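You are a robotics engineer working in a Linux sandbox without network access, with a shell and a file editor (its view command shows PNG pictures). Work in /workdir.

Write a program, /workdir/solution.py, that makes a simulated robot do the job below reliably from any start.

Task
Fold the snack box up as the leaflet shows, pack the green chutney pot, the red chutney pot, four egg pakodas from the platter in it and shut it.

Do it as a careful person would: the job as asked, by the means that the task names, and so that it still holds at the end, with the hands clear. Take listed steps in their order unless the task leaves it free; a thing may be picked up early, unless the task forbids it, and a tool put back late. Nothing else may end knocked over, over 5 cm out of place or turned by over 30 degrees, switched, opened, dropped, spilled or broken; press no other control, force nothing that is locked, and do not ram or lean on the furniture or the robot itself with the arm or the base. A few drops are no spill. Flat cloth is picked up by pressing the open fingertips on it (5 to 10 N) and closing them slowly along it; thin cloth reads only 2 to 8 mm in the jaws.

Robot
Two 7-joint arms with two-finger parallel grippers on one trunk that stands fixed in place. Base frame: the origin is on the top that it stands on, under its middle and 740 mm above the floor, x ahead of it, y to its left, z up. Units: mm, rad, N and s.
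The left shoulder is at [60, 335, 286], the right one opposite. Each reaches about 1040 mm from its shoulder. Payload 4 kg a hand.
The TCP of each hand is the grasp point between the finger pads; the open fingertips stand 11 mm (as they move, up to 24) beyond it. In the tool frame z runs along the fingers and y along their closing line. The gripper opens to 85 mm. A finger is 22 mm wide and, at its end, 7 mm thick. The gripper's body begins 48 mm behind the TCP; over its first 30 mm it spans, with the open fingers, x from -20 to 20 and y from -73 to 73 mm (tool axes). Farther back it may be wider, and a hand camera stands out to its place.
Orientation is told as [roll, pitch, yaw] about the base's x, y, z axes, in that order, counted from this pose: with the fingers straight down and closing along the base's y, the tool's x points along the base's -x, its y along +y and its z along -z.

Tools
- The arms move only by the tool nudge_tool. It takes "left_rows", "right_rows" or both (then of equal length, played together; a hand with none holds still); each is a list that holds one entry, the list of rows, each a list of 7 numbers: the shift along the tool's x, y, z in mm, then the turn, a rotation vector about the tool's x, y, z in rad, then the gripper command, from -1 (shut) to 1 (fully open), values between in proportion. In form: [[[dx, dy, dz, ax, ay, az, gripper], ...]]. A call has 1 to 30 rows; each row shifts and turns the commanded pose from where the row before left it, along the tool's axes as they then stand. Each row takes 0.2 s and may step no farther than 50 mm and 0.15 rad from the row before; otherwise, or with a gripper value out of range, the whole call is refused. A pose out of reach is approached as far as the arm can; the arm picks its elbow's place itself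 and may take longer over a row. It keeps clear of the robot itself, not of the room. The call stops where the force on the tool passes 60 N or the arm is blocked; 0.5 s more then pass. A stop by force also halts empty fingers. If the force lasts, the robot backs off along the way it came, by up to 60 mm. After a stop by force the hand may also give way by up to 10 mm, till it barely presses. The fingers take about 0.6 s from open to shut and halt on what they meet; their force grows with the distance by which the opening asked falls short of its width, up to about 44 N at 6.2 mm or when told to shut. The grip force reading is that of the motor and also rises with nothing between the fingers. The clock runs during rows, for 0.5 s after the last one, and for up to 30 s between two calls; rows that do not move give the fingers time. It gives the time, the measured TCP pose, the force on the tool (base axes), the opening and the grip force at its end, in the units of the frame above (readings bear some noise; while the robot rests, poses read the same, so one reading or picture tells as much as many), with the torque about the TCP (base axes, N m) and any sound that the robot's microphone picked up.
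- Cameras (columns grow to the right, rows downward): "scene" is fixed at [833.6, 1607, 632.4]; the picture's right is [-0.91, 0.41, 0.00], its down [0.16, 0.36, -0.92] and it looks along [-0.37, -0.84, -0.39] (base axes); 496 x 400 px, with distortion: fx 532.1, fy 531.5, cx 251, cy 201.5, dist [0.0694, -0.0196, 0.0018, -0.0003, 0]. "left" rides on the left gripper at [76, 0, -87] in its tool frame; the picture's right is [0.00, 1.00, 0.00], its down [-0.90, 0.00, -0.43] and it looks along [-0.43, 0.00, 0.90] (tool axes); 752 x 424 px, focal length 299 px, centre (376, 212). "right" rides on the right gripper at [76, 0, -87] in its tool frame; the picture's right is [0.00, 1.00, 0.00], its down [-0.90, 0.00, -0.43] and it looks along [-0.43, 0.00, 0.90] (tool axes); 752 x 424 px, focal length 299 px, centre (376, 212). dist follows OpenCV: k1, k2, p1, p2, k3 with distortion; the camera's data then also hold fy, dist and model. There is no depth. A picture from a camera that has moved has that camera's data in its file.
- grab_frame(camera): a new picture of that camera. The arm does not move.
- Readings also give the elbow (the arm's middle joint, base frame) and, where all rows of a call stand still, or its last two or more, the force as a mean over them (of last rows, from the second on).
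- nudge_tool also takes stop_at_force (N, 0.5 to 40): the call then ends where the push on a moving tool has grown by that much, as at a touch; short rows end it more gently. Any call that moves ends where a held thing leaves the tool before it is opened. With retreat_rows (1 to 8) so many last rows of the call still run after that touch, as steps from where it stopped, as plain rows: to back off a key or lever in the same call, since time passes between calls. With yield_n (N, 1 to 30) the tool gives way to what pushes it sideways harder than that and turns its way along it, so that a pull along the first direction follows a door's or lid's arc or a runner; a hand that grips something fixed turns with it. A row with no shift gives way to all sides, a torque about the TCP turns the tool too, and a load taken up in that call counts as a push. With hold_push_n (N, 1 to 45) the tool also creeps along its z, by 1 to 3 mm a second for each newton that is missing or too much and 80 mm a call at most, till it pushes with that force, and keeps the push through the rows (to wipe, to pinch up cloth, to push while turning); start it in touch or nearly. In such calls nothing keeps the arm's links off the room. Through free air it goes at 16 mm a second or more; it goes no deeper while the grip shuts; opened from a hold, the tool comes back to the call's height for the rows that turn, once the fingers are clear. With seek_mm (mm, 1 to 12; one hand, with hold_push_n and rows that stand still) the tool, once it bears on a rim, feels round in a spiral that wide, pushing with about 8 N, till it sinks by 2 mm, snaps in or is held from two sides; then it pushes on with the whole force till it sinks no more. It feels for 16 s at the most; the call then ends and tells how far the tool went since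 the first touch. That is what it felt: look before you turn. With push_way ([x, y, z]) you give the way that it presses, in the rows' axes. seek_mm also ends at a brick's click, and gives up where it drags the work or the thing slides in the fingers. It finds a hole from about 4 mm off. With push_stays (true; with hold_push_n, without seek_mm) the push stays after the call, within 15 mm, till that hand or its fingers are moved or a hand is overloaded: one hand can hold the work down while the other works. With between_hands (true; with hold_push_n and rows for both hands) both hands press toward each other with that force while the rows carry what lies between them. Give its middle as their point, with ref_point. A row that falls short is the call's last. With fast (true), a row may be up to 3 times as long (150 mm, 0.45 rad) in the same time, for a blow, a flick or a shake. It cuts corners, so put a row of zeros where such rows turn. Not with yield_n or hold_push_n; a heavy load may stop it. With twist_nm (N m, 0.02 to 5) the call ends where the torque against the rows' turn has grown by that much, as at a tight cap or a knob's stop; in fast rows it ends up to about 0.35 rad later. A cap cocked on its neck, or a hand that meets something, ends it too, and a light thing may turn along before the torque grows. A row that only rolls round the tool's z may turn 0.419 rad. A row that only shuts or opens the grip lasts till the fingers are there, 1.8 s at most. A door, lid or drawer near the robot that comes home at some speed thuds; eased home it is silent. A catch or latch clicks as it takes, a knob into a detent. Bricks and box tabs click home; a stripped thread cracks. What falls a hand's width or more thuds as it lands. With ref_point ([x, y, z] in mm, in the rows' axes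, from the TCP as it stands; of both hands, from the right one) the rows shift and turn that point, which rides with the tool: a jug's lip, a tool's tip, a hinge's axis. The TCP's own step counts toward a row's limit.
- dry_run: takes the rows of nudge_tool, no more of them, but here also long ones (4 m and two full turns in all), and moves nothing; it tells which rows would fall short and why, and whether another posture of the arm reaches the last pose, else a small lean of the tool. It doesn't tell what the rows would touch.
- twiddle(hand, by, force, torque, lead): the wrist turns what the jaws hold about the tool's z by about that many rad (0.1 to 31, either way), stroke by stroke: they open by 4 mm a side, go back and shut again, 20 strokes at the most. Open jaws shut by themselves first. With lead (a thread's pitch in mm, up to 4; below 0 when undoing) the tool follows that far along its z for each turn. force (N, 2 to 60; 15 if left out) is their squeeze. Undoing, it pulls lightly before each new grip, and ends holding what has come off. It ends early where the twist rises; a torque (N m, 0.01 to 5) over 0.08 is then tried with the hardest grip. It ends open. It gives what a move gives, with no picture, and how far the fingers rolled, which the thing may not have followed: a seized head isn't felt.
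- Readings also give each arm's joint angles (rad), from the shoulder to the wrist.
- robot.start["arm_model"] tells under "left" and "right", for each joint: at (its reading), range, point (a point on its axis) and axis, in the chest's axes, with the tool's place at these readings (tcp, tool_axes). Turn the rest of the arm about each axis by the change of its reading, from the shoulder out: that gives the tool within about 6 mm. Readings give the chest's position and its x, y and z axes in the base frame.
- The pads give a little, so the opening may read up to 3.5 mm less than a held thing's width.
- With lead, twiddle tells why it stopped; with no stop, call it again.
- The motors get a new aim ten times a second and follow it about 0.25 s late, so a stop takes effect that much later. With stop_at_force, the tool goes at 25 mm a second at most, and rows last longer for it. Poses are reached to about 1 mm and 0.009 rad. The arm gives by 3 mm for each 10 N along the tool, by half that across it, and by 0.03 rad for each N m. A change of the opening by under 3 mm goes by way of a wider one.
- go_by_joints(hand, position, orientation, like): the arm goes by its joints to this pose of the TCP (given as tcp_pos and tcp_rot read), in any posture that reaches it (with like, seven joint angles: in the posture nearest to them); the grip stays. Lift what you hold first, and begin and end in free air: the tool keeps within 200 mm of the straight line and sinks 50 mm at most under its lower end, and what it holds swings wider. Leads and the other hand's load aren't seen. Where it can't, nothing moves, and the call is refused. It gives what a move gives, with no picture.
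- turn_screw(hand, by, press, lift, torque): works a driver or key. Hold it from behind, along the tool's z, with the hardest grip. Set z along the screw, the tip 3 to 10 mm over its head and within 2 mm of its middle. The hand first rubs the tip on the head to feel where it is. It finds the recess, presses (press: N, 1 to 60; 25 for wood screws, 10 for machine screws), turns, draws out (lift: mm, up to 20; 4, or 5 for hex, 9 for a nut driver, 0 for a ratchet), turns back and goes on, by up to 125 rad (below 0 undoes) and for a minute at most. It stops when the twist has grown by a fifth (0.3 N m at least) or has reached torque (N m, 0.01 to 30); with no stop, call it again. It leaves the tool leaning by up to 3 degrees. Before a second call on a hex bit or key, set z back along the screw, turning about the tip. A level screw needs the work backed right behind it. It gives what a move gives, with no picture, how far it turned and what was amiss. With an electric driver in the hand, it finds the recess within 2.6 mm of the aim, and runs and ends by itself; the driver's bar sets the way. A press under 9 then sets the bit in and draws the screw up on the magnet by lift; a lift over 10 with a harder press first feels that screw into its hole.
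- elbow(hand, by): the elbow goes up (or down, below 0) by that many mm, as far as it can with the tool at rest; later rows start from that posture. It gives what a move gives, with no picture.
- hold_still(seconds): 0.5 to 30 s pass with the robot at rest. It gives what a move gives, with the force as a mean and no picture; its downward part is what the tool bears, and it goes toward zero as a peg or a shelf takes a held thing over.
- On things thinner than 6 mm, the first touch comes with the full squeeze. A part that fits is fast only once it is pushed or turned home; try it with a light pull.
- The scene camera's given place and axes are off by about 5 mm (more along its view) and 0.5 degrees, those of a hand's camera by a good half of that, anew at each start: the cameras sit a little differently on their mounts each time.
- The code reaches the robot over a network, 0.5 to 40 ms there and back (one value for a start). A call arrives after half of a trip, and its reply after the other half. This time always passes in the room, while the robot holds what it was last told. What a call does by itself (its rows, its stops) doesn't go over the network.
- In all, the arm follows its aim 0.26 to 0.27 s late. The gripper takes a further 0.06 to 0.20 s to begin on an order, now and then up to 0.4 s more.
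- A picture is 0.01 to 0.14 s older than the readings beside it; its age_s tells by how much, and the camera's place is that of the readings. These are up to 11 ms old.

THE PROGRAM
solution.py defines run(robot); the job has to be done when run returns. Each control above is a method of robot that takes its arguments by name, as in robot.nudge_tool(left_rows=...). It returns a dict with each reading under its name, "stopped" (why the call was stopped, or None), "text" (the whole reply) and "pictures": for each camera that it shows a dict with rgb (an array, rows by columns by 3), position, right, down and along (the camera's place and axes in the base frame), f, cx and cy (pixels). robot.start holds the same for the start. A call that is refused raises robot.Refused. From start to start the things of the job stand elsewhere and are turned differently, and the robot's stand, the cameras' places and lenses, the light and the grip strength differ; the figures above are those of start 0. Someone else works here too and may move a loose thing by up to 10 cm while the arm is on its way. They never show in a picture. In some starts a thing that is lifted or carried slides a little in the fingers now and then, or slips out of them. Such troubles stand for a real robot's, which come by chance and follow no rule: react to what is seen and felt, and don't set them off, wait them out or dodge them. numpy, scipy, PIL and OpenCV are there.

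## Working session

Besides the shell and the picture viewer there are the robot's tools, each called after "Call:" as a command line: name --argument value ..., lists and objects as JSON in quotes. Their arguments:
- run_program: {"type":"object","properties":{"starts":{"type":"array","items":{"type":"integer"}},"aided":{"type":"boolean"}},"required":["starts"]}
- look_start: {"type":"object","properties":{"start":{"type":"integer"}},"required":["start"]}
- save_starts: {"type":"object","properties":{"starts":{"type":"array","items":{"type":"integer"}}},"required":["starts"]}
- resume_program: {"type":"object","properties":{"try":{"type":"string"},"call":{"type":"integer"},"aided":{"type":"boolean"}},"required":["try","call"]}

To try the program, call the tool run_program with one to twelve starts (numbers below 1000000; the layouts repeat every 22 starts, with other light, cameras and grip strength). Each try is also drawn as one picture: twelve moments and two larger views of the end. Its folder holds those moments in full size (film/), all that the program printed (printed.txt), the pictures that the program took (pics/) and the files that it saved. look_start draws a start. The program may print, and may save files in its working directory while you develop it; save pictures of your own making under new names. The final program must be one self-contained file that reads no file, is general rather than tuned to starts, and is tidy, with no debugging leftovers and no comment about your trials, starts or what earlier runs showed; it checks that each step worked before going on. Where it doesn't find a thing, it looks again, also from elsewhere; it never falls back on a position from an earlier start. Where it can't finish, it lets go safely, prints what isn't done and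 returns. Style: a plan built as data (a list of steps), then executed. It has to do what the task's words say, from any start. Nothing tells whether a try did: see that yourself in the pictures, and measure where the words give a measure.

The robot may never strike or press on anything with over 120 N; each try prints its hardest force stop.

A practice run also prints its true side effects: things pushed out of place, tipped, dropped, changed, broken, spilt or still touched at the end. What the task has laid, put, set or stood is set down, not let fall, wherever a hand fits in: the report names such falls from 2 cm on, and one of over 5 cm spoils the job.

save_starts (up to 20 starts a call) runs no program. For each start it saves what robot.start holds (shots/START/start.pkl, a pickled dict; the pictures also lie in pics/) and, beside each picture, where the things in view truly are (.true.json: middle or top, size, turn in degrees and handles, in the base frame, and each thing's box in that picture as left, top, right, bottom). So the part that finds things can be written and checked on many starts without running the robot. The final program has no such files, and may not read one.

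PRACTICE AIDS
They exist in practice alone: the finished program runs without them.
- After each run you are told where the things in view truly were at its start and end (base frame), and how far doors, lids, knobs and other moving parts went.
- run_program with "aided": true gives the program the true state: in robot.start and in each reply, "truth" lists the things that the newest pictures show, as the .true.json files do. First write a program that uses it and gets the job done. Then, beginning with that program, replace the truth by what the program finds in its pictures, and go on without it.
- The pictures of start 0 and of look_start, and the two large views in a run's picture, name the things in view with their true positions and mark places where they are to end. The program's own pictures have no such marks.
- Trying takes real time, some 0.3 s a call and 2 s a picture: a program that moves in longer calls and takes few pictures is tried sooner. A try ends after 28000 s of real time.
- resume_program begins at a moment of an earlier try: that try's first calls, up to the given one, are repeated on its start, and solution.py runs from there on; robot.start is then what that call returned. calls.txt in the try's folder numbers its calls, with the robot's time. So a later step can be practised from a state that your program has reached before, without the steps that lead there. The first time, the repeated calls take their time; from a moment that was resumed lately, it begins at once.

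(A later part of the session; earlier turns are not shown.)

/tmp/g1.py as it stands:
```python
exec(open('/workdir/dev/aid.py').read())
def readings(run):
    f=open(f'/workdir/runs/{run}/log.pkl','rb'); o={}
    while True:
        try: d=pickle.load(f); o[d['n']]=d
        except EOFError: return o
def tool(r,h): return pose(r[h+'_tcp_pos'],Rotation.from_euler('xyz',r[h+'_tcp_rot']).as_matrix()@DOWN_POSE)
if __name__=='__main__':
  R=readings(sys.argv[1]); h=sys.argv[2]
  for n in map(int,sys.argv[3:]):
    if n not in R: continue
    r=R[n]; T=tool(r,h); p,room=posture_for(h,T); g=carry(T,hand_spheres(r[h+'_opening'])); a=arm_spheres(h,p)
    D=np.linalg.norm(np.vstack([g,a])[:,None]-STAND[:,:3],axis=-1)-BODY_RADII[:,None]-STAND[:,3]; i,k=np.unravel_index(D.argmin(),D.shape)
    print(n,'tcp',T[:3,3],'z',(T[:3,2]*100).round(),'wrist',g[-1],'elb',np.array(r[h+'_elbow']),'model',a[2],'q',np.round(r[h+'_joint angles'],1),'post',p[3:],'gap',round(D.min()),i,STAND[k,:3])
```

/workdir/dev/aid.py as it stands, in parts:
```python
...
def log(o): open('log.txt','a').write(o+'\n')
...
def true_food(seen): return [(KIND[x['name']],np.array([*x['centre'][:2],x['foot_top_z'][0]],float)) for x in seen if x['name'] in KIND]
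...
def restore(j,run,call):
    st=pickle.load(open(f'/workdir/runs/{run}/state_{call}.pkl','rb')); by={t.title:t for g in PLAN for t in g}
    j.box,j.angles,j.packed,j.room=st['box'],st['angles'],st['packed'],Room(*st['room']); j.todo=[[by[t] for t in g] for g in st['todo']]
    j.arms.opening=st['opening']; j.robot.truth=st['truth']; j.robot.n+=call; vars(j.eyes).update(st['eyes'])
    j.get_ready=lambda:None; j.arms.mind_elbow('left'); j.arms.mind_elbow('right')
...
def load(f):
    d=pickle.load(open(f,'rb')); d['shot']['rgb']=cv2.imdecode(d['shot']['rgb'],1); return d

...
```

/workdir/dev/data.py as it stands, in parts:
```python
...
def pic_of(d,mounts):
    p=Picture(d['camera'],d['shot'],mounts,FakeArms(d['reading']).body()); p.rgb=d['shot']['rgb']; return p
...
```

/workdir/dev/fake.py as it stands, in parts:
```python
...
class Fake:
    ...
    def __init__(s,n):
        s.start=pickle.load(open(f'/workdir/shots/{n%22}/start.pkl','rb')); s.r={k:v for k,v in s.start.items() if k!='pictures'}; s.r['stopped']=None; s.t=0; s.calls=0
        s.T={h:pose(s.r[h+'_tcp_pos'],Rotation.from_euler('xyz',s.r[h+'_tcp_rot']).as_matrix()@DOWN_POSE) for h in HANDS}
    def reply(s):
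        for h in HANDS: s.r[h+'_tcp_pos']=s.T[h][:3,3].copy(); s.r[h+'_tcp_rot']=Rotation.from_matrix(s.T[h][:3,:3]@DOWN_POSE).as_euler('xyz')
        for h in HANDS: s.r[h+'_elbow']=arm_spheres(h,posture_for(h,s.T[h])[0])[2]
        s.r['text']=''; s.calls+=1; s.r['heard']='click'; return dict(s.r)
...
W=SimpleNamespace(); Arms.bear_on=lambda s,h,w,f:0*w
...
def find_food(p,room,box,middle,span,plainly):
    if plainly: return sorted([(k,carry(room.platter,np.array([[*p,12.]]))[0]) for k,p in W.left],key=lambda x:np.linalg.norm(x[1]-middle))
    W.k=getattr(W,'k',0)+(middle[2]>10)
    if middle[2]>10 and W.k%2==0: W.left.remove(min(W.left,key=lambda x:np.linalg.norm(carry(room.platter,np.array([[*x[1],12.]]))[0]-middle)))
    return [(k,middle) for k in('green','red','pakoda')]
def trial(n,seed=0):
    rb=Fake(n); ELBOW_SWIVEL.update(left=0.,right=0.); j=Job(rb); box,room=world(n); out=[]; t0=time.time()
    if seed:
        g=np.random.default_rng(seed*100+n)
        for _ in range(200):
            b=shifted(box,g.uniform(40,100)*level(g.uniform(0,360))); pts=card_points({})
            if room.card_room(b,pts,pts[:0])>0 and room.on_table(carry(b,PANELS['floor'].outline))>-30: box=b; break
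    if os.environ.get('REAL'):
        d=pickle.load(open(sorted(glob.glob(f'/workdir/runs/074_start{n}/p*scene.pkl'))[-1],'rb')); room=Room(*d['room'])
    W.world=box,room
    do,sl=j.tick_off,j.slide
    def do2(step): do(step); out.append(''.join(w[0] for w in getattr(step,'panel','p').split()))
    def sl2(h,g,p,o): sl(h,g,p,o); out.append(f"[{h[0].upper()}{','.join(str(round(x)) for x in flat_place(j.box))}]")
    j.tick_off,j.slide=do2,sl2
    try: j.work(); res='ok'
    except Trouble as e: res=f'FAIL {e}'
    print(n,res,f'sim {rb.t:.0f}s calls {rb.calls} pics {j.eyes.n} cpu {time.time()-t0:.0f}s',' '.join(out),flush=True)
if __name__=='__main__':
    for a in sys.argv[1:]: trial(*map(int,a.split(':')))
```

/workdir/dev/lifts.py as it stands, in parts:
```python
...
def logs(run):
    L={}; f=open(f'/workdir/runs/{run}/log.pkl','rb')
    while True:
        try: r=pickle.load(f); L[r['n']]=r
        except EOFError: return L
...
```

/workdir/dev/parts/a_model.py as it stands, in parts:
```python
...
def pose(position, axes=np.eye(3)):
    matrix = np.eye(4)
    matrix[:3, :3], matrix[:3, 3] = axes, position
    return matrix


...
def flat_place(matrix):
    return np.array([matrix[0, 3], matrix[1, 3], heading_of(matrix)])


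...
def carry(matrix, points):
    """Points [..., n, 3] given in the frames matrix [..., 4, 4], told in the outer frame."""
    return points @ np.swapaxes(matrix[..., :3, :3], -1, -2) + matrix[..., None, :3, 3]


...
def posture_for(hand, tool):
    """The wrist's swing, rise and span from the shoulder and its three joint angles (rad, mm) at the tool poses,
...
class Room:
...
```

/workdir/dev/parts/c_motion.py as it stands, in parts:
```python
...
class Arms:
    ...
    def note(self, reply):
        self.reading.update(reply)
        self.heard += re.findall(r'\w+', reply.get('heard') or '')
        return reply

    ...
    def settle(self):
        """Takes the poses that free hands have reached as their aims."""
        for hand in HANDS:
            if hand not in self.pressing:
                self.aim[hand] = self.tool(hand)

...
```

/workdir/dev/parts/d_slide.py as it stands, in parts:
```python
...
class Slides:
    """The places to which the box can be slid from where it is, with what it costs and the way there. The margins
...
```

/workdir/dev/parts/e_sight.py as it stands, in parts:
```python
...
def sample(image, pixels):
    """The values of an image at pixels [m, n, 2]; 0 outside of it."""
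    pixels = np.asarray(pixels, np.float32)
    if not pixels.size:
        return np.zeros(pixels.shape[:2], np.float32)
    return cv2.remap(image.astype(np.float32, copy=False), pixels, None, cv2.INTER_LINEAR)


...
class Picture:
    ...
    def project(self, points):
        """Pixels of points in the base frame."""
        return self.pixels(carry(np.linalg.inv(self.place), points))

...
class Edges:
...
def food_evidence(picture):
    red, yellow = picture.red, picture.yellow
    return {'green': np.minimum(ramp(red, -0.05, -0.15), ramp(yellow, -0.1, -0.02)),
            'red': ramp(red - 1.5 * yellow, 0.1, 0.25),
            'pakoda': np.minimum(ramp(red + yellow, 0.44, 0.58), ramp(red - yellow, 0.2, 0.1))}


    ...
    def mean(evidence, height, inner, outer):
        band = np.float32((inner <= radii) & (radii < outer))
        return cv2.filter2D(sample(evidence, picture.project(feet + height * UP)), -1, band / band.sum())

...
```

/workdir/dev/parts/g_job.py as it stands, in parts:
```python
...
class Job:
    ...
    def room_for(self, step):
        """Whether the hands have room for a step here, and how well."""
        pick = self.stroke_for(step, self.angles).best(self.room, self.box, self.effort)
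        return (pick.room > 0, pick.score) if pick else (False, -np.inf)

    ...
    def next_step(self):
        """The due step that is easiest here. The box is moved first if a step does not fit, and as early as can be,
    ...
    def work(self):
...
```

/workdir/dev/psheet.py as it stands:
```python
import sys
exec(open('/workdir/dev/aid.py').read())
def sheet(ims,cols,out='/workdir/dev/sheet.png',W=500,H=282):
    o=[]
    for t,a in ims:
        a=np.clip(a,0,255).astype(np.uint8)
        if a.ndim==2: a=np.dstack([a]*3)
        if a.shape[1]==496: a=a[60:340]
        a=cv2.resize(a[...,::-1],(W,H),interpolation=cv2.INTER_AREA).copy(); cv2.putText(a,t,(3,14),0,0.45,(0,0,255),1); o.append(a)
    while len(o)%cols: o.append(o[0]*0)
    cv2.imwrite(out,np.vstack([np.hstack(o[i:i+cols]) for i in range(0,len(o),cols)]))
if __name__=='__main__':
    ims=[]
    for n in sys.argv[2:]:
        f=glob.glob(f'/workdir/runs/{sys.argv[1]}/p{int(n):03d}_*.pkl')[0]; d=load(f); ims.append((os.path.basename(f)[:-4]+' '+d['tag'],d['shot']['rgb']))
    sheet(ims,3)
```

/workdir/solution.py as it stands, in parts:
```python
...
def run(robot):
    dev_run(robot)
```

```bash
cd /workdir; cat > dev/fres.py <<'E'
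"""fake resume: python dev/fres.py RUN CALL"""
src=open('/workdir/dev/fake.py').read().split("if __name__")[0]; exec(src)
import traceback
def readings(run):
    f=open(f'/workdir/runs/{run}/log.pkl','rb'); o={}
    while True:
        try: d=pickle.load(f); o[d['n']]=d
        except EOFError: return o
def resume(run,call):
    st=pickle.load(open(f'/workdir/runs/{run}/state_{call}.pkl','rb')); R=readings(run); r=R[max(k for k in R if k<=call)]
    rb=Fake(int(run.split('start')[1])); j=Job(rb); by={t.title:t for g in PLAN for t in g}; ELBOW_SWIVEL.update(st['swivel'])
    rb.T={h:pose(r[h+'_tcp_pos'],Rotation.from_euler('xyz',r[h+'_tcp_rot']).as_matrix()@DOWN_POSE) for h in HANDS}
    j.arms.reading.update(r); j.arms.note(rb.reply()); j.arms.settle(); j.arms.opening=st['opening']
    j.box,j.angles,j.packed,j.room=st['box'],st['angles'],st['packed'],Room(*st['room']); j.todo=[[by[t] for t in g] for g in st['todo']]
    j.get_ready=lambda:None; j.arms.astray=lambda h:False; W.world=j.box,j.room
    return j
def go(j):
    out=[]; t0=time.time(); do,sl=j.tick_off,j.slide
    def do2(step): do(step); out.append(''.join(w[0] for w in getattr(step,'panel','p').split()))
    def sl2(h,g,p,o): sl(h,g,p,o); out.append(f"[{h[0].upper()}{','.join(str(round(x)) for x in flat_place(j.box))}]")
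    j.tick_off,j.slide=do2,sl2
    try: j.work(); res='ok'
    except Trouble as e: res=f'FAIL {e}'
    print(res,f'cpu {time.time()-t0:.0f}s',' '.join(out),flush=True)
if __name__=='__main__':
    for a in sys.argv[1:]: r,c=a.split(':'); go(resume(r,int(c)))
E
cat > /tmp/g3.py <<'E'
exec(open('/workdir/dev/fres.py').read().split("if __name__=='__main__':\n    for a in sys.argv[1:]: r,c")[0])
j=resume('076_start20',301); print(flat_place(j.box),ELBOW_SWIVEL,flat_place(j.room.leaflet),flat_place(j.room.platter))
for h in HANDS: print(h,j.arms.tool(h)[:3,3],posture_for(h,j.arms.tool(h))[0])
lt=Slides.legs_to
def legs(s,n):
    L=lt(s,n); print('cost',s.costs[n],[(h,flat_place(p[-1]).round()) for h,g,p in L]); return L
Slides.legs_to=legs
tr=j.travel
def travel(goals,*a,**k):
    print({h:(g[:3,3].round(),posture_for(h,g)[0]) for h,g in goals.items()}); return tr(goals,*a,**k)
j.travel=travel
try: j.next_step()
except Trouble as e: print(e)
j=resume('076_start20',278); print('from 278',flat_place(j.box),[j.room_for(s) for s in j.todo[0]]); j.slide=lambda *a:None; j.inspect=lambda:None; j.next_step()
E
OMP_NUM_THREADS=1 python /tmp/g3.py
```

```text
[-164.6  232.3   72.2] {'left': 0.0, 'right': np.float64(-32.0)} [ 365.5  144.  -140.8] [ 487.5  589.5 -140.5]
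left [-11.5 619.4 198.2] [  1.8   0.6 372.   -0.    0.9   1.2]
right [-44.5 192.3 243.1] [  1.5   0.5 533.5   1.    1.4  -1.7]
cost 13.95 [('right', array([-305.,   32.,  126.]))]
{'right': (array([-260.,  219.,   96.]), array([  2.1,   0.2, 646.3,   0.6,   1.3,   0.5]))}
there is no free way for the hands
from 278 [221.1 527.8 -83.7] [(False, -inf), (False, -inf), (False, -inf)]
cost 37.966920684294536 [('left', array([-159.,  228.,   72.])), ('right', array([-159.,  168.,   60.]))]
```

```bash
cd /workdir; cat > /tmp/g4.py <<'E'
exec(open('/tmp/g1.py').read().split("if __name__")[0])
o=[]
for n in sorted(int(x) for x in os.listdir('/workdir/shots') if x.isdigit()):
    s=pickle.load(open(f'/workdir/shots/{n}/start.pkl','rb'))
    o.append(f"{n}:"+''.join(h[0].upper() if s[h+'_joint angles'][1]*JOINT_SIGNS[h][1]<0 else '-' for h in HANDS))
print(' '.join(o))
for f in sorted(glob.glob('/workdir/runs/07[46]_*/log.pkl')):
    run=f.split('/')[3]; R=readings(run); out=[]
    for h in HANDS:
        sw=[-np.sign(SHOULDER[h][1])*posture_for(h,tool(r,h))[0][0] for r in R.values()]
        out.append(f"{h[0]}{max(sw):.1f}{'S' if list(R.values())[0][h+'_joint angles'][1]<0 else ''}")
    print(run[:3]+'/'+run[9:],*out,end='; ')
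E
python /tmp/g4.py; sed -n 1,140p dev/parts/e_sight.py
```

```text
0:-R 1:-- 2:-R 3:-R 4:-- 5:-R 6:-R 7:-R 8:-R 9:-- 10:-R 11:-R 12:-R 13:-R 14:-R 15:-R 16:-R 17:-R 18:-R 19:-R 20:-R 21:-R 22:-R 23:-- 24:-R 27:-R 28:-R 29:-R 31:-- 33:-R 35:-R 36:-R 42:-R 43:-R 44:-R 45:-- 49:-R 50:-R 51:-R 55:-R 57:-R 58:-R 64:-R 65:-R 66:-R 67:--
074/1 l1.8 r1.8; 074/10 l0.0 r1.4S; 074/12 l0.1 r1.5S; 074/15 l0.9 r1.6S; 074/16 l0.9 r1.5S; 074/17 l0.8 r1.6S; 074/18 l-0.2 r1.4S; 074/26 l1.8 r1.7; 074/6 l1.1 r1.7S; 074/9 l1.7 r1.8; 076/1 l1.8 r1.8; 076/10 l0.3 r1.5S; 076/12 l0.4 r1.4S; 076/15 l0.8 r1.6S; 076/16 l0.8 r1.6S; 076/19 l0.5 r1.5S; 076/20 l0.1 r1.5S; 076/21 l0.9 r1.5S; 076/25 l0.1 r1.5S; 076/27 l0.3 r1.5S; 076/30 l0.3 r1.4S; 076/6 l0.3 r1.5S; 

# ---------------------------------------------------------------- pictures

CAMERA_POSE = pose([76, 0, -87], tool_axes([-0.43, 0, 0.903], V))
HALF_VIEW = np.array([1.2, 0.67])       # tangents of a hand camera's half angles of view, less a margin
COARSE = 4                              # masks are worked out for every so many pixels


def hidden(eyes, points, centres, radii):
    """Whether spheres [..., m, 3] stand between cameras [..., 3] and points [n, 3]."""
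    rays, centres = points - eyes[..., None, :], centres - eyes[..., None, :]
    lengths = np.linalg.norm(rays, axis=-1, keepdims=True)
    along = (rays / lengths) @ np.swapaxes(centres, -1, -2)
    return (((centres ** 2).sum(-1)[..., None, :] - along ** 2 < radii ** 2) & (along > 0) & (along < lengths)).any(-1)


def viewpoints(hand, target, distances):
    """Tool poses from which the camera sees a point beside the fingers, and what speaks against each."""
    azimuth, tools, costs = azimuth_of(SHOULDER[hand] - target), [], []
    leans = [(0, 0), *product((16, 30), range(0, 360, 60))]
    for distance, (lean, side), roll in product(distances, leans, range(0, 360, 30)):
        sight = leaning(lean, azimuth + side, level(roll))
        axes = sight @ turn(V, 11)
        tools.append(pose(target - distance * sight[:, 2] - axes @ CAMERA_POSE[:3, 3], axes))
        costs.append(0.12 * lean + 0.01 * distance)
    return np.array(tools), np.array(costs)


def share_in_view(tools, points, opening):
    cameras = tools @ CAMERA_POSE
    local = carry(np.linalg.inv(cameras), points)
    framed = (abs(local[..., :2]) < HALF_VIEW * local[..., 2:]).all(-1)
    eyes = cameras[:, :3, 3]
    framed &= ~hidden(eyes, points, carry(tools, hand_spheres(opening)[:11]), HAND_RADII[:11] + 3)
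    framed &= ~hidden(eyes, points, STAND[:, :3], STAND[:, 3])
    return framed.mean(-1)


def ramp(values, low, high):
    """Evidence that rises from -1 at low to 1 at high."""
    return np.clip((2 * values - low - high) / (high - low), -1, 1)


def sample(image, pixels):
    """The values of an image at pixels [m, n, 2]; 0 outside of it."""
    pixels = np.asarray(pixels, np.float32)
    if not pixels.size:
        return np.zeros(pixels.shape[:2], np.float32)
    return cv2.remap(image.astype(np.float32, copy=False), pixels, None, cv2.INTER_LINEAR)


def depths(rays, polygons):
    """Where rays [n, 3] from the origin meet convex polygons [m, corners, 3], in ray lengths; inf if they miss."""
    sides = np.cross(polygons, np.roll(polygons, -1, 1))
    normals = sides.sum(1)
    reach = (normals * polygons[:, 0]).sum(-1)
    inside = (sides * np.sign(reach)[:, None, None] @ rays.T >= 0).all(1)
    return np.where(inside, reach[:, None] / (normals @ rays.T + 1e-9), np.inf)


class Picture:
    """A picture without distortion or colour cast, and where it was taken from.

    light, red and yellow are the logarithms of brightness, red over green and green over blue, all 0 on lit card.
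    tone is high on card, even in the shade, and low on wood and on the card's cut edges."""

    def __init__(self, camera, shot, mounts, body):
        self.camera, self.mounts = camera, mounts
        self.given = pose(shot['position'], tool_axes(np.array(shot['along']), np.array(shot['right'])))
        self.lens = np.array([[shot['f'], 0, shot['cx']], [0, shot.get('fy', shot['f']), shot['cy']], [0, 0, 1.0]])
        rgb = np.asarray(shot['rgb'], np.float32)
        self.size = rgb.shape[1::-1]
        if shot.get('dist') is not None:
            maps = cv2.initUndistortRectifyMap(self.lens, np.array(shot['dist'], float), None, self.lens, self.size,
                                               cv2.CV_32FC1)
            rgb = cv2.remap(rgb, *maps, cv2.INTER_LINEAR, borderMode=cv2.BORDER_REPLICATE)
        colours = np.log(cv2.GaussianBlur(rgb, (0, 0), 0.7) + 8) @ np.float32([[1 / 3, 1, 0], [1 / 3, -1, 1], [1 / 3, 0, -1]])
        some = colours[::COARSE, ::COARSE].reshape(-1, 3)
        whiteness = some[:, 0] - some[:, 1:].sum(1) - 9 * np.maximum(np.hypot(*some[:, 1:].T) - 0.12, 0)
        white = np.median(some[whiteness >= np.percentile(whiteness, 91)], 0)
        self.light, self.red, self.yellow = np.moveaxis(colours - white, -1, 0)
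        self.tone = self.light - 4 * np.maximum(self.red, -0.05)
        mast = (self.light < -0.7) & (self.light + 5 * (self.red + self.yellow) < -2) & (self.red < 0.03)
        mast = ndimage.binary_dilation(ndimage.binary_opening(mast, iterations=3), iterations=4)
        self.clear = ~self.mask_spheres(*body) & ~mast

    @property
    def place(self):
        return self.given @ self.mounts[self.camera]

    def project(self, points):
        """Pixels of points in the base frame."""
        return self.pixels(carry(np.linalg.inv(self.place), points))

    def pixels(self, local):
        """Pixels of points in the camera's frame; those behind it land far outside."""
        return np.where(local[..., 2:] > 10, local[..., :2] / np.maximum(local[..., 2:], 10), 9) * self.lens.diagonal()[:2] + self.lens[:2, 2]

    def rays(self, pixels):
        return np.column_stack([(pixels - self.lens[:2, 2]) / self.lens.diagonal()[:2], np.ones(len(pixels))])

    def mask(self, covers):
        """The pixels whose rays, in the camera's frame, pass a test."""
        grid = np.stack(np.meshgrid(*(np.arange(size // COARSE) for size in self.size)), -1)
        covered = covers(self.rays(grid.reshape(-1, 2) * COARSE + (COARSE - 1) / 2)).reshape(grid.shape[:2])
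        return cv2.resize(np.float32(covered), self.size) > 0.1

    def mask_spheres(self, centres, radii):
        centres = carry(np.linalg.inv(self.place), centres)
        apart = np.linalg.norm(centres, axis=1) > radii + 25
        return self.mask(lambda rays: hidden(np.zeros(3), 3000 * rays, centres[apart], radii[apart]))

    def mask_polygons(self, polygons):
        local = carry(np.linalg.inv(self.place), polygons)
        return self.mask(lambda rays: np.isfinite(depths(rays, local)).any(0))


# ---------------------------------------------------------------- finding things roughly
# A pattern is a set of points, fixed to a thing, with weights that tell whether the thing should show there.

CORNERS = np.array([np.pad(panel.outline, ((0, 7 - len(panel.outline)), (0, 0)), 'edge') for panel in PANELS.values()])


def card_frames(box, angles):
    return box @ np.array(list(panel_frames(angles).values()))


def card_polygons(box, angles):
    return carry(card_frames(box, angles), CORNERS)


def leaflet_polygons(place, margin=10):
    """The leaflet's face, foot and prop."""
    x, y, z = LEAFLET + margin
    section = [(-y, 0), (z * np.tan(np.radians(30)) - y, z), (y, 0)]
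    return carry(place, np.array([[(-x, *start), (x, *start), (x, *end), (-x, *end)]
                                  for start, end in zip(section, section[1:] + section[:1])]))
```

```bash
cd /workdir; grep -n "^def \|^class " dev/parts/e_sight.py; sed -n '/^# -* the food/,$p' dev/parts/e_sight.py | head -130; dev/lg 076_start16 517 535 130;  dev/lg 076_start16 581 615 150 | grep -v elbo
```

```text
10:def hidden(eyes, points, centres, radii):
18:def viewpoints(hand, target, distances):
30:def share_in_view(tools, points, opening):
40:def ramp(values, low, high):
45:def sample(image, pixels):
53:def depths(rays, polygons):
62:class Picture:
125:def card_frames(box, angles):
129:def card_polygons(box, angles):
133:def leaflet_polygons(place, margin=10):
141:def balanced(inner, outer):
145:def card_pattern(eye, angles, step=14):
155:def platter_pattern():
165:def leaflet_pattern():
175:def ring(radius, height, count=16):
179:def pattern_scores(views, places):
190:def hunt(views, middle, span, steps, allowed=None):
213:class Rim:
222:def make_rim():
239:class Edges:
252:def expected_edges(picture, clear, box, angles):
277:def find_steps(picture, edges, reach):
289:def edge_support(views, box, angles):
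305:def edge_score(views, box, angles):
311:def fit_edges(views, box, angles, reaches, panels=(), camera=None, leeway=10.0):
347:def swept_angles(angles, name):
352:def sweep_panel(views, box, angles, name):
358:def well_seen(views, box, angles, least):
371:def white_evidence(picture):
375:def wood_evidence(picture):
379:def platter_evidence(picture):
383:def food_evidence(picture):
390:def clear_views(pictures, *solids):
396:def pattern_views(views, evidence, pattern):
400:def room_patterns(views):
405:def wood_votes(views, middle):
417:def find_table(views, middle):
434:def find_room(pictures, box, leaflet, doubt):
444:def survey(pictures):
471:def track_room(picture, room, box, angles):
481:def place_box(views, box, angles, panels=()):
492:def find_box(pictures, room, box, guesses, panels):
512:def track_box(pictures, room, box, angles):
522:def search_box(pictures, room, box, guesses):
533:def calibrate(pictures, room, box, leeway):
542:def find_food(picture, room, box, middle, span, plainly):
566:class Eyes:
@517 p:  e4 t897 [2125s]
#518 t898 n5 | L -119,147,137 F-1,0,0 w57 g0 de16 
#519 t899 n3 | L -149,219,173 F-1,1,0 w57 g0 de45 
#521 t901 n3 | L -142,233,90 F-0,0,-0 w64 g0 de34 
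#522 t902 n1 | L -142,233,89 F-0,-0,0 w64 g0 de34 
#524 t903 n2 | L -138,233,47 F0,-0,-0 w64 g0 de35 
#526 t905 n1 | L -137,233,73 F-1,0,0 w64 g0 de33 
#527 t906 n1 | R 384,-41,176 F-1,-0,1 w50 g0 de8 
#528 t908 n6 | L -92,53,220 F-0,-0,-1 w64 g0 de103 
#529 t909 elbo0 | L -92,53,221 F-1,1,-0 w64 g0 de50  left hand OOR: row 1
#530 t910 n2 | L -54,10,255 F0,-0,1 w64 g0 de70 
#531 t911 elbo0 | L -55,10,256 F0,1,-1 w64 g0 de51  left hand OOR: row 1
@533 recover:  t911 [2150s]
#534 t914 n5 | L -128,151,198 F-1,-0,0 w64 g0 de40 
#535 t915 n2 | L -148,214,172 F0,0,-0 w64 g0 de62 
@581 recover:  t954 [2217s]
#582 t956 n5 | L -128,153,197 F0,-0,0 w64 g0 de44 
#583 t957 n2 | L -148,214,175 F0,-0,-0 w64 g0 de64 
#586 t960 n4 | L -131,307,90 F0,0,-0 w64 g0 de54 
#587 t962 n1 | L -130,308,90 F-0,-0,1 w64 g0 de53 
#589 t963 n2 | L -127,310,47 F0,-0,-0 w64 g0 de55 
#592 t965 n5 | L -128,310,19 F-1,0,-1 w64 g0 de57 
#594 t968 n4 | L -129,309,16 F0,0,-0 w42 g0 de42 
#595 t970 n4 | L -129,309,16 F-0,0,1 w42 g13 de45 
#596 t971 n3 | L -127,307,85 F-0,-1,-1 w42 g13 de34 
#597 t973 n10 | L -95,115,89 F-1,1,-0 w42 g13 de72 
#599 t977 n9 | L -24,-10,81 F0,1,0 w42 g13 de66 
#601 t979 n2 | L -3,-34,78 F1,0,-0 w42 g13 de55 
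#604 t980 n2 | L -2,-33,23 F0,-1,-1 w42 g12 de53 
#605 t982 n5 | L -3,-33,7 F0,0,-0 w42 g12 de52 stopped in row 5 (left hand): the force on the tool changed by as much as was asked
#606 t984 n7 | L -5,-34,80 F-0,-1,0 w52 g0 de52 
#608 t985 n1 | L -4,-34,95 F-0,1,0 w52 g0 de50 
#609 t986 n1 | R 385,-44,235 F-1,-0,0 w50 g0 de5 
#610 t987 n5 | L -18,12,166 F-0,-0,-1 w52 g0 de170 
#612 t991 n5 | L -19,51,251 F-0,0,-0 w52 g0 de138 
@615 recover:  t993 [2270s]
@615 p:  t993 [2270s]
```

```bash
cd /workdir; sed -n 371,389p dev/parts/e_sight.py; sed -n 542,576p dev/parts/e_sight.py; cat /tmp/f5.py | head -30; python dev/psheet.py 076_start16 520 523 525 588 590 607
```

```text
def white_evidence(picture):
    return ramp(picture.tone, -0.85, -0.25)


def wood_evidence(picture):
    return np.minimum(ramp(picture.red, 0.04, 0.12), ramp(picture.light, -0.1, -0.3))


def platter_evidence(picture):
    return np.minimum(ramp(picture.light + 3 * picture.yellow, -0.3, 0.1), ramp(picture.red, 0.04, 0.12))


def food_evidence(picture):
    red, yellow = picture.red, picture.yellow
    return {'green': np.minimum(ramp(red, -0.05, -0.15), ramp(yellow, -0.1, -0.02)),
            'red': ramp(red - 1.5 * yellow, 0.1, 0.25),
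            'pakoda': np.minimum(ramp(red + yellow, 0.44, 0.58), ramp(red - yellow, 0.2, 0.1))}


def find_food(picture, room, box, middle, span, plainly):
    """The kinds and the feet of the pieces of food that show within a span around a point, the nearest first. A
    pakoda that is partly hidden or lies close to others does not show plainly."""
    axis = np.arange(-span, span + 1, 1.5)
    feet = np.stack(np.meshgrid(axis + middle[0], axis + middle[1], [0.0]), -1)[:, :, 0]
    for place, size in ((box, np.array([88, 85, CARD])), (room.platter, PLATTER + [4, 4, 0])):
        feet[(abs(carry(np.linalg.inv(place), feet)[..., :2]) < size[:2]).all(-1), 2] = size[2]
    radii = 1.5 * np.hypot(*np.mgrid[-20:21, -20:21])

    def mean(evidence, height, inner, outer):
        band = np.float32((inner <= radii) & (radii < outer))
        return cv2.filter2D(sample(evidence, picture.project(feet + height * UP)), -1, band / band.sum())

    pieces = []
    for kind, evidence in food_evidence(picture).items():
        if kind == 'pakoda':
            scores = (mean(evidence, 14, 0, 19) - mean(evidence, 14, 21, 28)) / 2
        else:
            scores = (mean(evidence, FOOD_HEIGHT, 0, 16) + mean(white_evidence(picture), FOOD_HEIGHT, 18, 22)) / 2
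        peaks = (scores == ndimage.maximum_filter(scores, 31)) & (scores > (0.55 if plainly or kind != 'pakoda' else 0.3))
        pieces += [(kind, foot) for foot in feet[peaks]]
    return sorted(pieces, key=lambda piece: np.linalg.norm(piece[1] - middle))


class Eyes:
    """Takes pictures; knows how each camera sits on its mount."""

    def __init__(self, robot, arms):
        self.robot, self.arms = robot, arms
        self.mounts = {camera: np.eye(4) for camera in ('scene', *HANDS)}
        self.first = {camera: Picture(camera, robot.start['pictures'][camera], self.mounts, arms.body())
                      for camera in self.mounts}

    def take(self, camera):
        return Picture(camera, self.robot.grab_frame(camera=camera)['pictures'][camera], self.mounts, self.arms.body())
exec(open('/workdir/dev/data.py').read())
from collections import Counter
C=Counter(); err=[]
for run in sorted(os.listdir('runs')):
  if run[:3] not in ('071','074'): continue
  for f in sorted(glob.glob(f'runs/{run}/p*_[lr]*.pkl')):
    d=pickle.load(open(f,'rb'))
    if not d['tag'].startswith('pack') or 'glance' in d['tag']: continue
    d=load(f); p=pic_of(d,d['mounts']); room=Room(*d['room']); T=true_food(d['truth'])
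    for k,v in find_food(p,room,d['box'],room.platter[:3,3],300,'look' in d['tag']):
        e=min([np.linalg.norm((v-w)[:2]) for kk,w in T if kk==k],default=99)
        if e>12:
            px=p.project((v+[0,0,27])[None])[0]; x,y=np.clip(px.astype(int),0,[751,423]); C[d['tag'],k,'false']+=1
            if k!='pakoda' or 'look' in d['tag']: print(f[5:],d['tag'],k,round(e),px.round(),p.clear[y,x],'%.2f %.2f %.2f'%(p.light[y,x],p.red[y,x],p.yellow[y,x]))
        else: C[d['tag'],k,'ok']+=1; err.append(e)
print(C,np.percentile(err,[50,90,99,100]))Traceback (most recent call last):
  File "/workdir/dev/psheet.py", line 15, in <module>
    f=glob.glob(f'/workdir/runs/{sys.argv[1]}/p{int(n):03d}_*.pkl')[0]; d=load(f); ims.append((os.path.basename(f)[:-4]+' '+d['tag'],d['shot']['rgb']))
      ~~~~~~~~~~~~~~~~~~~~~~~~~~~~~~~~~~~~~~~~~~~~~~~~~~~~~~~~~~~~~^^^
IndexError: list index out of range
```

View /workdir/dev/sheet.png

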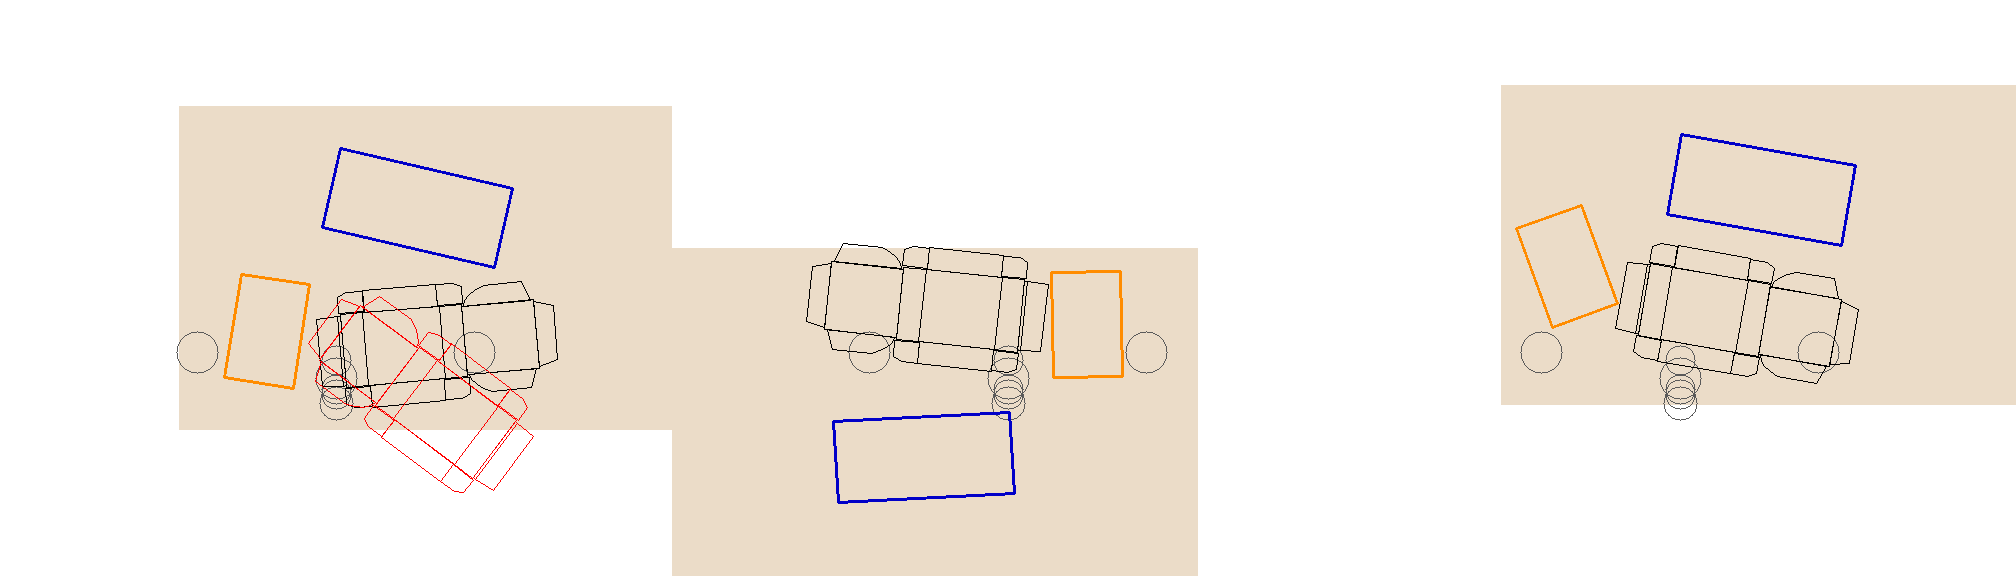

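```bash
cd /workdir; cat > /tmp/g5.py <<'E'
exec(open('/workdir/dev/data.py').read())
from collections import defaultdict
S=defaultdict(list); ims=[]
for run in sorted(os.listdir('runs')):
  if run[:3] not in ('076',): continue
  for f in sorted(glob.glob(f'runs/{run}/p*_[lr]*.pkl')):
    d=pickle.load(open(f,'rb'))
    if d['tag']!='pack': continue
    d=load(f); p=pic_of(d,d['mounts']); room=Room(*d['room']); T=true_food(d['truth']); tcp=np.array(d['reading'][d['camera']+'_tcp_pos'])
    T=true_food(d['all'].values())+T if not T else T
    if not T: continue
    k,w=min(T,key=lambda t:np.linalg.norm((t[1]-tcp)[:2]))
    if np.linalg.norm((w-tcp)[:2])>50: continue
    inbox=(abs(carry(np.linalg.inv(d['box']),w[None])[0,:2])<85).all()
    got=[v for kk,v in find_food(p,room,d['box'],w,50,False) if kk==k]
    e=np.linalg.norm((got[0]-w)[:2]) if got else 99
    key=('box' if inbox else 'low' if tcp[2]<85 else 'high',k=='pakoda'); S[key].append(e)
    if e>6: print(run[9:],os.path.basename(f)[:4],key,round(e),end='; ')
print()
for k,v in S.items(): print(k,len(v),np.percentile(v,[50,80,95,100]))
E
python /tmp/g5.py; ls runs/076_start16/p5[2-9]* runs/076_start16/p60* | xargs -n1 basename | tr '\n' ' '
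```

```text
12 p418 ('low', True) 8; 16 p525 ('low', True) 28; 16 p543 ('low', True) 30; 16 p559 ('low', True) 28; 16 p575 ('low', True) 39; 16 p607 ('box', True) 99; 16 p651 ('low', True) 22; 16 p669 ('low', True) 23; 16 p684 ('high', True) 22; 16 p701 ('low', True) 31; 16 p720 ('low', True) 25; 16 p736 ('low', True) 33; 30 p455 ('low', True) 7; 
('high', False) 20 [1.1 1.2 1.4 1.4]
('low', False) 20 [1.1 1.4 1.4 1.4]
('box', False) 20 [1.1 1.5 2.5 2.5]
('high', True) 48 [ 2.1  3.5  4.  21.9]
('low', True) 47 [ 2.7  7.4 30.6 38.9]
('box', True) 38 [ 2.1  2.7  4.1 99. ]
p520_left.pkl p523_left.pkl p525_left.pkl p532_left.pkl p533_scene.pkl p537_left.pkl p541_left.pkl p543_left.pkl p548_left.pkl p549_scene.pkl p553_left.pkl p557_left.pkl p559_left.pkl p564_left.pkl p565_scene.pkl p569_left.pkl p573_left.pkl p575_left.pkl p580_left.pkl p581_scene.pkl p585_left.pkl p588_left.pkl p591_left.pkl p602_left.pkl p603_scene.pkl p607_left.pkl 
```

```bash
cd /workdir; cat > /tmp/g6.py <<'E'
exec(open('/workdir/dev/data.py').read())
exec(open('/workdir/dev/psheet.py').read().split("\n",2)[2].split("if __name__")[0])
ims=[]
for a in sys.argv[1:]:
    run,n=a.split(':'); d=load(glob.glob(f'runs/{run}/p{n}_*.pkl')[0]); p=pic_of(d,d['mounts'])
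    ims.append((a,d['shot']['rgb'])); ims.append(('ev',127+127*food_evidence(p)['pakoda']))
    k,w=min(true_food(d['truth']),key=lambda t:np.linalg.norm((t[1]-d['reading'][d['camera']+'_tcp_pos'])[:2]))
    px=p.project((w+[0,0,20])[None])[0].astype(int); s=np.s_[px[1]-8:px[1]+8,px[0]-8:px[0]+8]; print(a,'light %.2f red %.2f yellow %.2f'%(p.light[s].mean(),p.red[s].mean(),p.yellow[s].mean()),d['shot']['rgb'][s].mean((0,1)))
sheet(ims,4,W=440,H=248)
E
python /tmp/g6.py 076_start16:523 076_start16:525 076_start16:607 076_start16:684 076_start12:418 076_start30:455
```

```text
076_start16:523 light -0.30 red 0.30 yellow 0.42 [136.9  98.4  64.4]
076_start16:525 light -0.34 red 0.28 yellow 0.38 [103.9  79.3  55.6]
076_start16:607 light -0.71 red 0.12 yellow 0.20 [125.8 105.   83. ]
076_start16:684 light -0.53 red 0.15 yellow 0.27 [171.7 139.1 106. ]
076_start12:418 light -0.53 red 0.18 yellow 0.24 [110.3  92.5  71.1]
076_start30:455 light -0.37 red 0.16 yellow 0.29 [147.5 111.1  79.2]
```

View /workdir/dev/sheet.png

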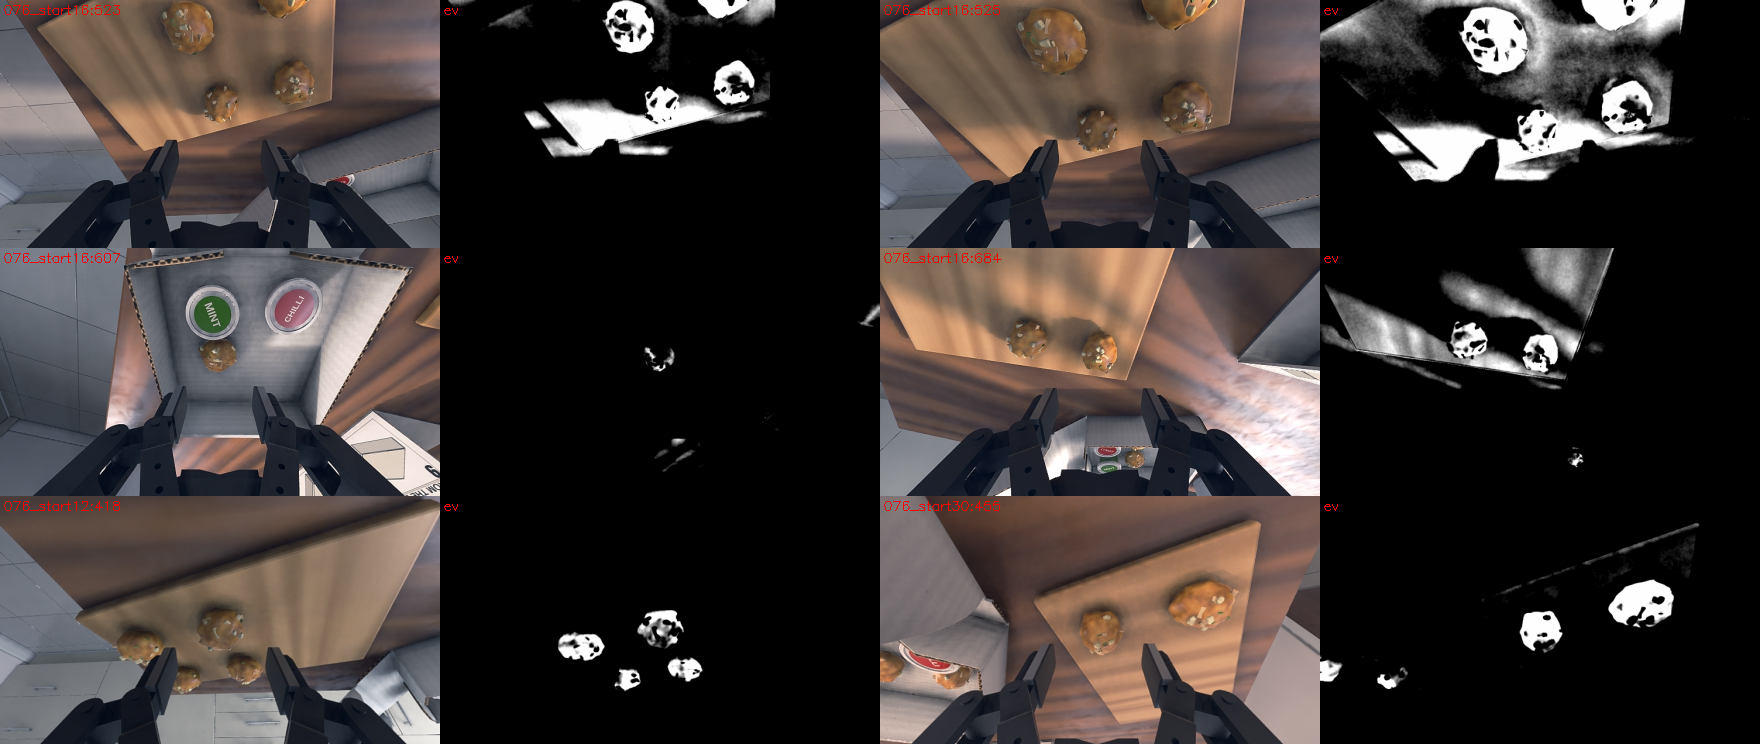

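```bash
cd /workdir; cat > /tmp/g7.py <<'E'
exec(open('/workdir/dev/data.py').read())
D=[]
for run in sorted(os.listdir('runs')):
  if run[:3] not in ('071','074','075','076'): continue
  for f in sorted(glob.glob(f'runs/{run}/p*_[lr]*.pkl')):
    d=pickle.load(open(f,'rb'))
    if not d['tag'].startswith('pack') or 'glance' in d['tag']: continue
    d=load(f); p=pic_of(d,d['mounts']); room=Room(*d['room']); T=true_food(d['truth']); tcp=np.array(d['reading'][d['camera']+'_tcp_pos']); box=d['box']
    wide='look' in d['tag']
    if wide: middle,span=room.platter[:3,3],300
    else:
        if not T: continue
        k,w=min(T,key=lambda t:np.linalg.norm((t[1]-tcp)[:2]))
        if np.linalg.norm((w-tcp)[:2])>50: continue
        middle,span=w,75
    axis=np.arange(-span,span+1,1.5); feet=np.stack(np.meshgrid(axis+middle[0],axis+middle[1],[0.0]),-1)[:,:,0]
    for place,size in((box,np.array([88,85,CARD])),(room.platter,PLATTER+[4,4,0])): feet[(abs(carry(np.linalg.inv(place),feet)[...,:2])<size[:2]).all(-1),2]=size[2]
    px=p.project(feet+14*UP); fine=abs(p.light-cv2.GaussianBlur(p.light,(0,0),2.5))
    D.append(dict(f=f[5:-4],wide=wide,low=tcp[2]<85,axis=axis,middle=middle,T=T,allT=true_food(d['all'].values()),**{k:sample(v,px).astype(np.float16) for k,v in dict(red=p.red,yellow=p.yellow,light=p.light,clear=p.clear,fine=fine).items()}))
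pickle.dump(D,open('/tmp/food.pkl','wb')); print(len(D),sum(d['wide'] for d in D))
E
python /tmp/g7.py
cat > /tmp/g8.py <<'E'
import pickle,numpy as np,cv2
from scipy import ndimage
np.set_printoptions(precision=2,suppress=True,linewidth=200)
D=pickle.load(open('/tmp/food.pkl','rb'))
for d in D:
    for k in('red','yellow','light','clear','fine'): d[k]=d[k].astype(np.float32)
g=1.5*np.mgrid[-20:21,-20:21]; radii=np.hypot(*g); ang=np.degrees(np.arctan2(*g))
def ramp(v,a,b): return np.clip((2*v-a-b)/(b-a),-1,1)
def mean(e,a,b,sec=None,w=45):
    band=np.float32((a<=radii)&(radii<b)&(True if sec is None else abs((ang-sec+180)%360-180)<w)); return cv2.filter2D(e,-1,band/band.sum())
def old(d):
    e=np.minimum(ramp(d['red']+d['yellow'],.44,.58),ramp(d['red']-d['yellow'],.2,.1)); return (mean(e,0,19)-mean(e,21,28))/2
def brown(d): return np.minimum(d['yellow']+np.minimum(d['red'],d['yellow']),3*d['red'])
def cs(d): e=brown(d); return mean(e,0,18)-mean(e,21,28)
def sect(d,k=2):
    e=brown(d); S=np.sort([mean(e,0,18,s)-mean(e,21,28,s) for s in range(0,360,45)],0); return S[:k+2].mean(0)
def hat(d,r=19):
    e=cv2.GaussianBlur(brown(d),(0,0),1); e=ramp(cv2.morphologyEx(e,cv2.MORPH_TOPHAT,np.uint8(radii<r*1.5)),0.03,0.22); return (mean(e,0,19)-mean(e,21,28))/2
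def hatsect(d):
    e=cv2.GaussianBlur(brown(d),(0,0),1); e=ramp(cv2.morphologyEx(e,cv2.MORPH_TOPHAT,np.uint8(radii<28)),0.03,0.25)
    S=np.sort([mean(e,0,19,s)-mean(e,21,28,s) for s in range(0,360,45)],0)/2; return (S[:4].mean(0)+S.mean(0))/2
def ev(fn):
    R={k:([],[],[]) for k in('wide','high','low')}; bad=[]
    for d in D:
        s=fn(d); pk=np.argwhere((s==ndimage.maximum_filter(s,31))&(s>0.02)); xy=d['middle'][:2]+d['axis'][pk[:,::-1]]; sc=s[tuple(pk.T)]
        r=R['wide' if d['wide'] else 'low' if d['low'] else 'high']; P=np.array([w[:2] for k,w in d['T']+d['allT'] if k=='pakoda']).reshape(-1,2)
        e=np.linalg.norm(xy[:,None]-P,axis=-1).min(1,initial=99); near=np.linalg.norm(xy-d['middle'][:2],axis=1)
        fl=(e>14)&(near<(300 if d['wide'] else 20)); r[2].append(sc[fl].max(initial=0))
        if fl.any(): bad.append((round(float(sc[fl].max()),2),d['f'][2:].replace('_start','/')[:-4]))
        for k,w in d['T']:
            dist=np.linalg.norm(w[:2]-d['middle'][:2])
            if k=='pakoda' and dist<(150 if d['wide'] else 1):
                i=np.linalg.norm(xy-w[:2],axis=1); ok=len(i) and i.min()<14; r[0].append(sc[i.argmin()] if ok else 0); r[1].append(i.min() if ok else 14)
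    print(fn.__name__,sorted(bad)[-4:])
    for k,r in R.items(): print('  ',k,len(r[0]),'true',np.percentile(r[0],[0,2,5,20,50]),'err',np.percentile(r[1],[50,90,97,100]),'false',np.percentile(r[2],[90,98,100]))
if __name__=='__main__':
    for f in(old,cs,sect,hat,hatsect): ev(f)
E
python /tmp/g8.py
```

```text
346 103
old [(0.27, '6/16/p730_'), (0.27, '6/21/p421_'), (0.31, '6/27/p494_'), (0.32, '6/27/p401_')]
   wide 319 true [0.   0.   0.49 0.73 0.78] err [ 1.8   3.16  4.49 14.  ] false [0.21 0.27 0.32]
   high 118 true [0.   0.35 0.4  0.49 0.69] err [ 2.12  3.35  4.62 14.  ] false [0. 0. 0.]
   low 47 true [0.   0.   0.   0.4  0.63] err [ 3.35 14.   14.   14.  ] false [0.   0.04 0.27]
cs [(0.43, '6/16/p680_'), (0.44, '4/15/p535_'), (0.45, '6/16/p618_'), (0.47, '6/16/p479_')]
   wide 319 true [0.   0.   0.   0.26 0.29] err [ 2.06  3.81 14.   14.  ] false [0.41 0.44 0.47]
   high 118 true [0.   0.   0.19 0.25 0.31] err [ 2.12  3.35 14.   14.  ] false [0.   0.07 0.08]
   low 47 true [0.   0.   0.   0.   0.21] err [ 3.35 14.   14.   14.  ] false [0. 0. 0.]
sect [(0.28, '6/16/p500_'), (0.28, '6/16/p680_'), (0.28, '6/16/p695_'), (0.3, '6/16/p618_')]
   wide 319 true [0.   0.   0.16 0.22 0.26] err [ 2.5   3.91 14.   14.  ] false [0.27 0.28 0.3 ]
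   high 118 true [0.   0.   0.   0.2  0.27] err [ 2.12  3.35 14.   14.  ] false [0.   0.04 0.15]
   low 47 true [0.   0.   0.   0.   0.15] err [ 3.35 14.   14.   14.  ] false [0.   0.   0.11]
hat [(0.69, '4/26/p482_r'), (0.69, '4/26/p498_r'), (0.7, '4/26/p516_r'), (0.71, '4/26/p467_r')]
   wide 319 true [0.   0.   0.   0.58 0.77] err [ 2.5   3.91 14.   14.  ] false [0.65 0.69 0.71]
   high 118 true [0.   0.   0.4  0.61 0.76] err [ 2.12  4.32 14.   14.  ] false [0.15 0.33 0.35]
   low 47 true [0.   0.   0.   0.34 0.48] err [ 3.35 14.   14.   14.  ] false [0.   0.28 0.47]
hatsect [(0.59, '4/26/p467_r'), (0.59, '4/26/p516_r'), (0.59, '6/6/p380_'), (0.6, '1/2/p379_')]
   wide 319 true [0.   0.   0.   0.51 0.72] err [ 2.5   4.92 14.   14.  ] false [0.56 0.59 0.6 ]
   high 118 true [0.   0.   0.26 0.54 0.72] err [ 2.12  4.5  14.   14.  ] false [0.09 0.26 0.28]
   low 47 true [0.   0.   0.   0.   0.39] err [ 3.35 14.   14.   14.  ] false [0.   0.26 0.32]
```

```bash
cd /workdir; cat > /tmp/g9.py <<'E'
exec(open('/tmp/g8.py').read().split("if __name__")[0])
def E(d,t,w=.07): return np.minimum(np.minimum(ramp(d['red']+d['yellow'],t-w,t+w),ramp(d['red']-d['yellow'],.2,.1)),ramp(d['red'],0,.08))
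def multi(d): return np.max([(mean(e,0,19)-mean(e,21,28))/2 for e in (E(d,t) for t in(.42,.51,.6,.69))],0)
def multiclear(d): return np.max([(mean(e,0,19)-mean(e,21,28))/2 for e in (E(d,t)*d['clear'] for t in(.42,.51,.6,.69))],0)
def multisect(d):
    o=[]
    for t in(.42,.51,.6,.69):
        e=E(d,t); c=mean(e,0,19); S=np.sort([mean(e,21,28,s) for s in range(0,360,60)],0); o.append((c-S[3:].mean(0))/2)
    return np.max(o,0)
def tex(d):
    t=ramp(cv2.GaussianBlur(d['fine'],(0,0),2),0.01,0.04)
    return multi(d)+0.15*(mean(t,0,17)-1)
def tex2(d):
    t=ramp(cv2.GaussianBlur(d['fine'],(0,0),2),0.005,0.03)
    return np.max([(mean(e,0,19)-mean(e,21,28))/2 for e in (np.minimum(E(d,x),t) for x in(.42,.51,.6,.69))],0)
for f in(multi,multiclear,multisect,tex,tex2): ev(f)
E
python /tmp/g9.py
```

```text
multi [(0.51, '6/16/p645_'), (0.52, '6/27/p438_'), (0.53, '6/27/p494_'), (0.63, '6/27/p401_')]
   wide 319 true [0.   0.   0.54 0.75 0.79] err [ 2.    3.16  5.23 14.  ] false [0.48 0.52 0.63]
   high 118 true [0.   0.42 0.47 0.66 0.75] err [ 2.12  3.35  4.62 14.  ] false [0. 0. 0.]
   low 47 true [0.   0.   0.   0.42 0.67] err [ 3.35 14.   14.   14.  ] false [0.   0.   0.03]
multiclear [(0.51, '6/16/p645_'), (0.52, '6/27/p438_'), (0.53, '6/27/p494_'), (0.63, '6/27/p401_')]
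   wide 319 true [0.   0.   0.53 0.75 0.79] err [ 2.    3.16  6.71 14.  ] false [0.45 0.52 0.63]
   high 118 true [0.   0.36 0.45 0.64 0.75] err [ 2.12  3.35  5.07 14.  ] false [0.   0.   0.15]
   low 47 true [0.   0.   0.   0.42 0.67] err [ 3.35 14.   14.   14.  ] false [0.   0.   0.03]
multisect [(0.4, '6/27/p438_'), (0.41, '6/16/p645_'), (0.41, '6/27/p494_'), (0.55, '6/27/p401_')]
   wide 319 true [0.   0.   0.46 0.71 0.78] err [ 1.8   3.16  5.03 14.  ] false [0.37 0.41 0.55]
   high 118 true [0.   0.34 0.4  0.65 0.74] err [ 2.12  3.35  4.62 14.  ] false [0.   0.   0.33]
   low 47 true [0.   0.   0.   0.39 0.63] err [ 3. 14. 14. 14.] false [0.   0.04 0.05]
tex [(0.26, '6/25/p403_'), (0.27, '6/16/p543_'), (0.27, '6/27/p420_'), (0.38, '6/27/p401_')]
   wide 319 true [0.   0.   0.53 0.73 0.78] err [ 2.    3.16  5.03 14.  ] false [0.25 0.26 0.38]
   high 118 true [0.4  0.42 0.46 0.63 0.71] err [2.12 3.35 3.92 5.41] false [0. 0. 0.]
   low 47 true [0.   0.   0.   0.39 0.62] err [ 3. 14. 14. 14.] false [0.   0.18 0.27]
tex2 [(0.29, '6/25/p479_'), (0.34, '6/16/p479_'), (0.37, '6/16/p645_'), (0.41, '4/12/p415_')]
   wide 319 true [0.   0.   0.63 0.74 0.79] err [ 2.    3.39  5.35 14.  ] false [0.27 0.34 0.41]
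   high 118 true [0.42 0.49 0.54 0.64 0.72] err [2.12 3.35 4.74 5.41] false [0. 0. 0.]
   low 47 true [0.4  0.41 0.42 0.48 0.63] err [ 3.35  7.65 12.09 12.9 ] false [0.   0.   0.03]
```

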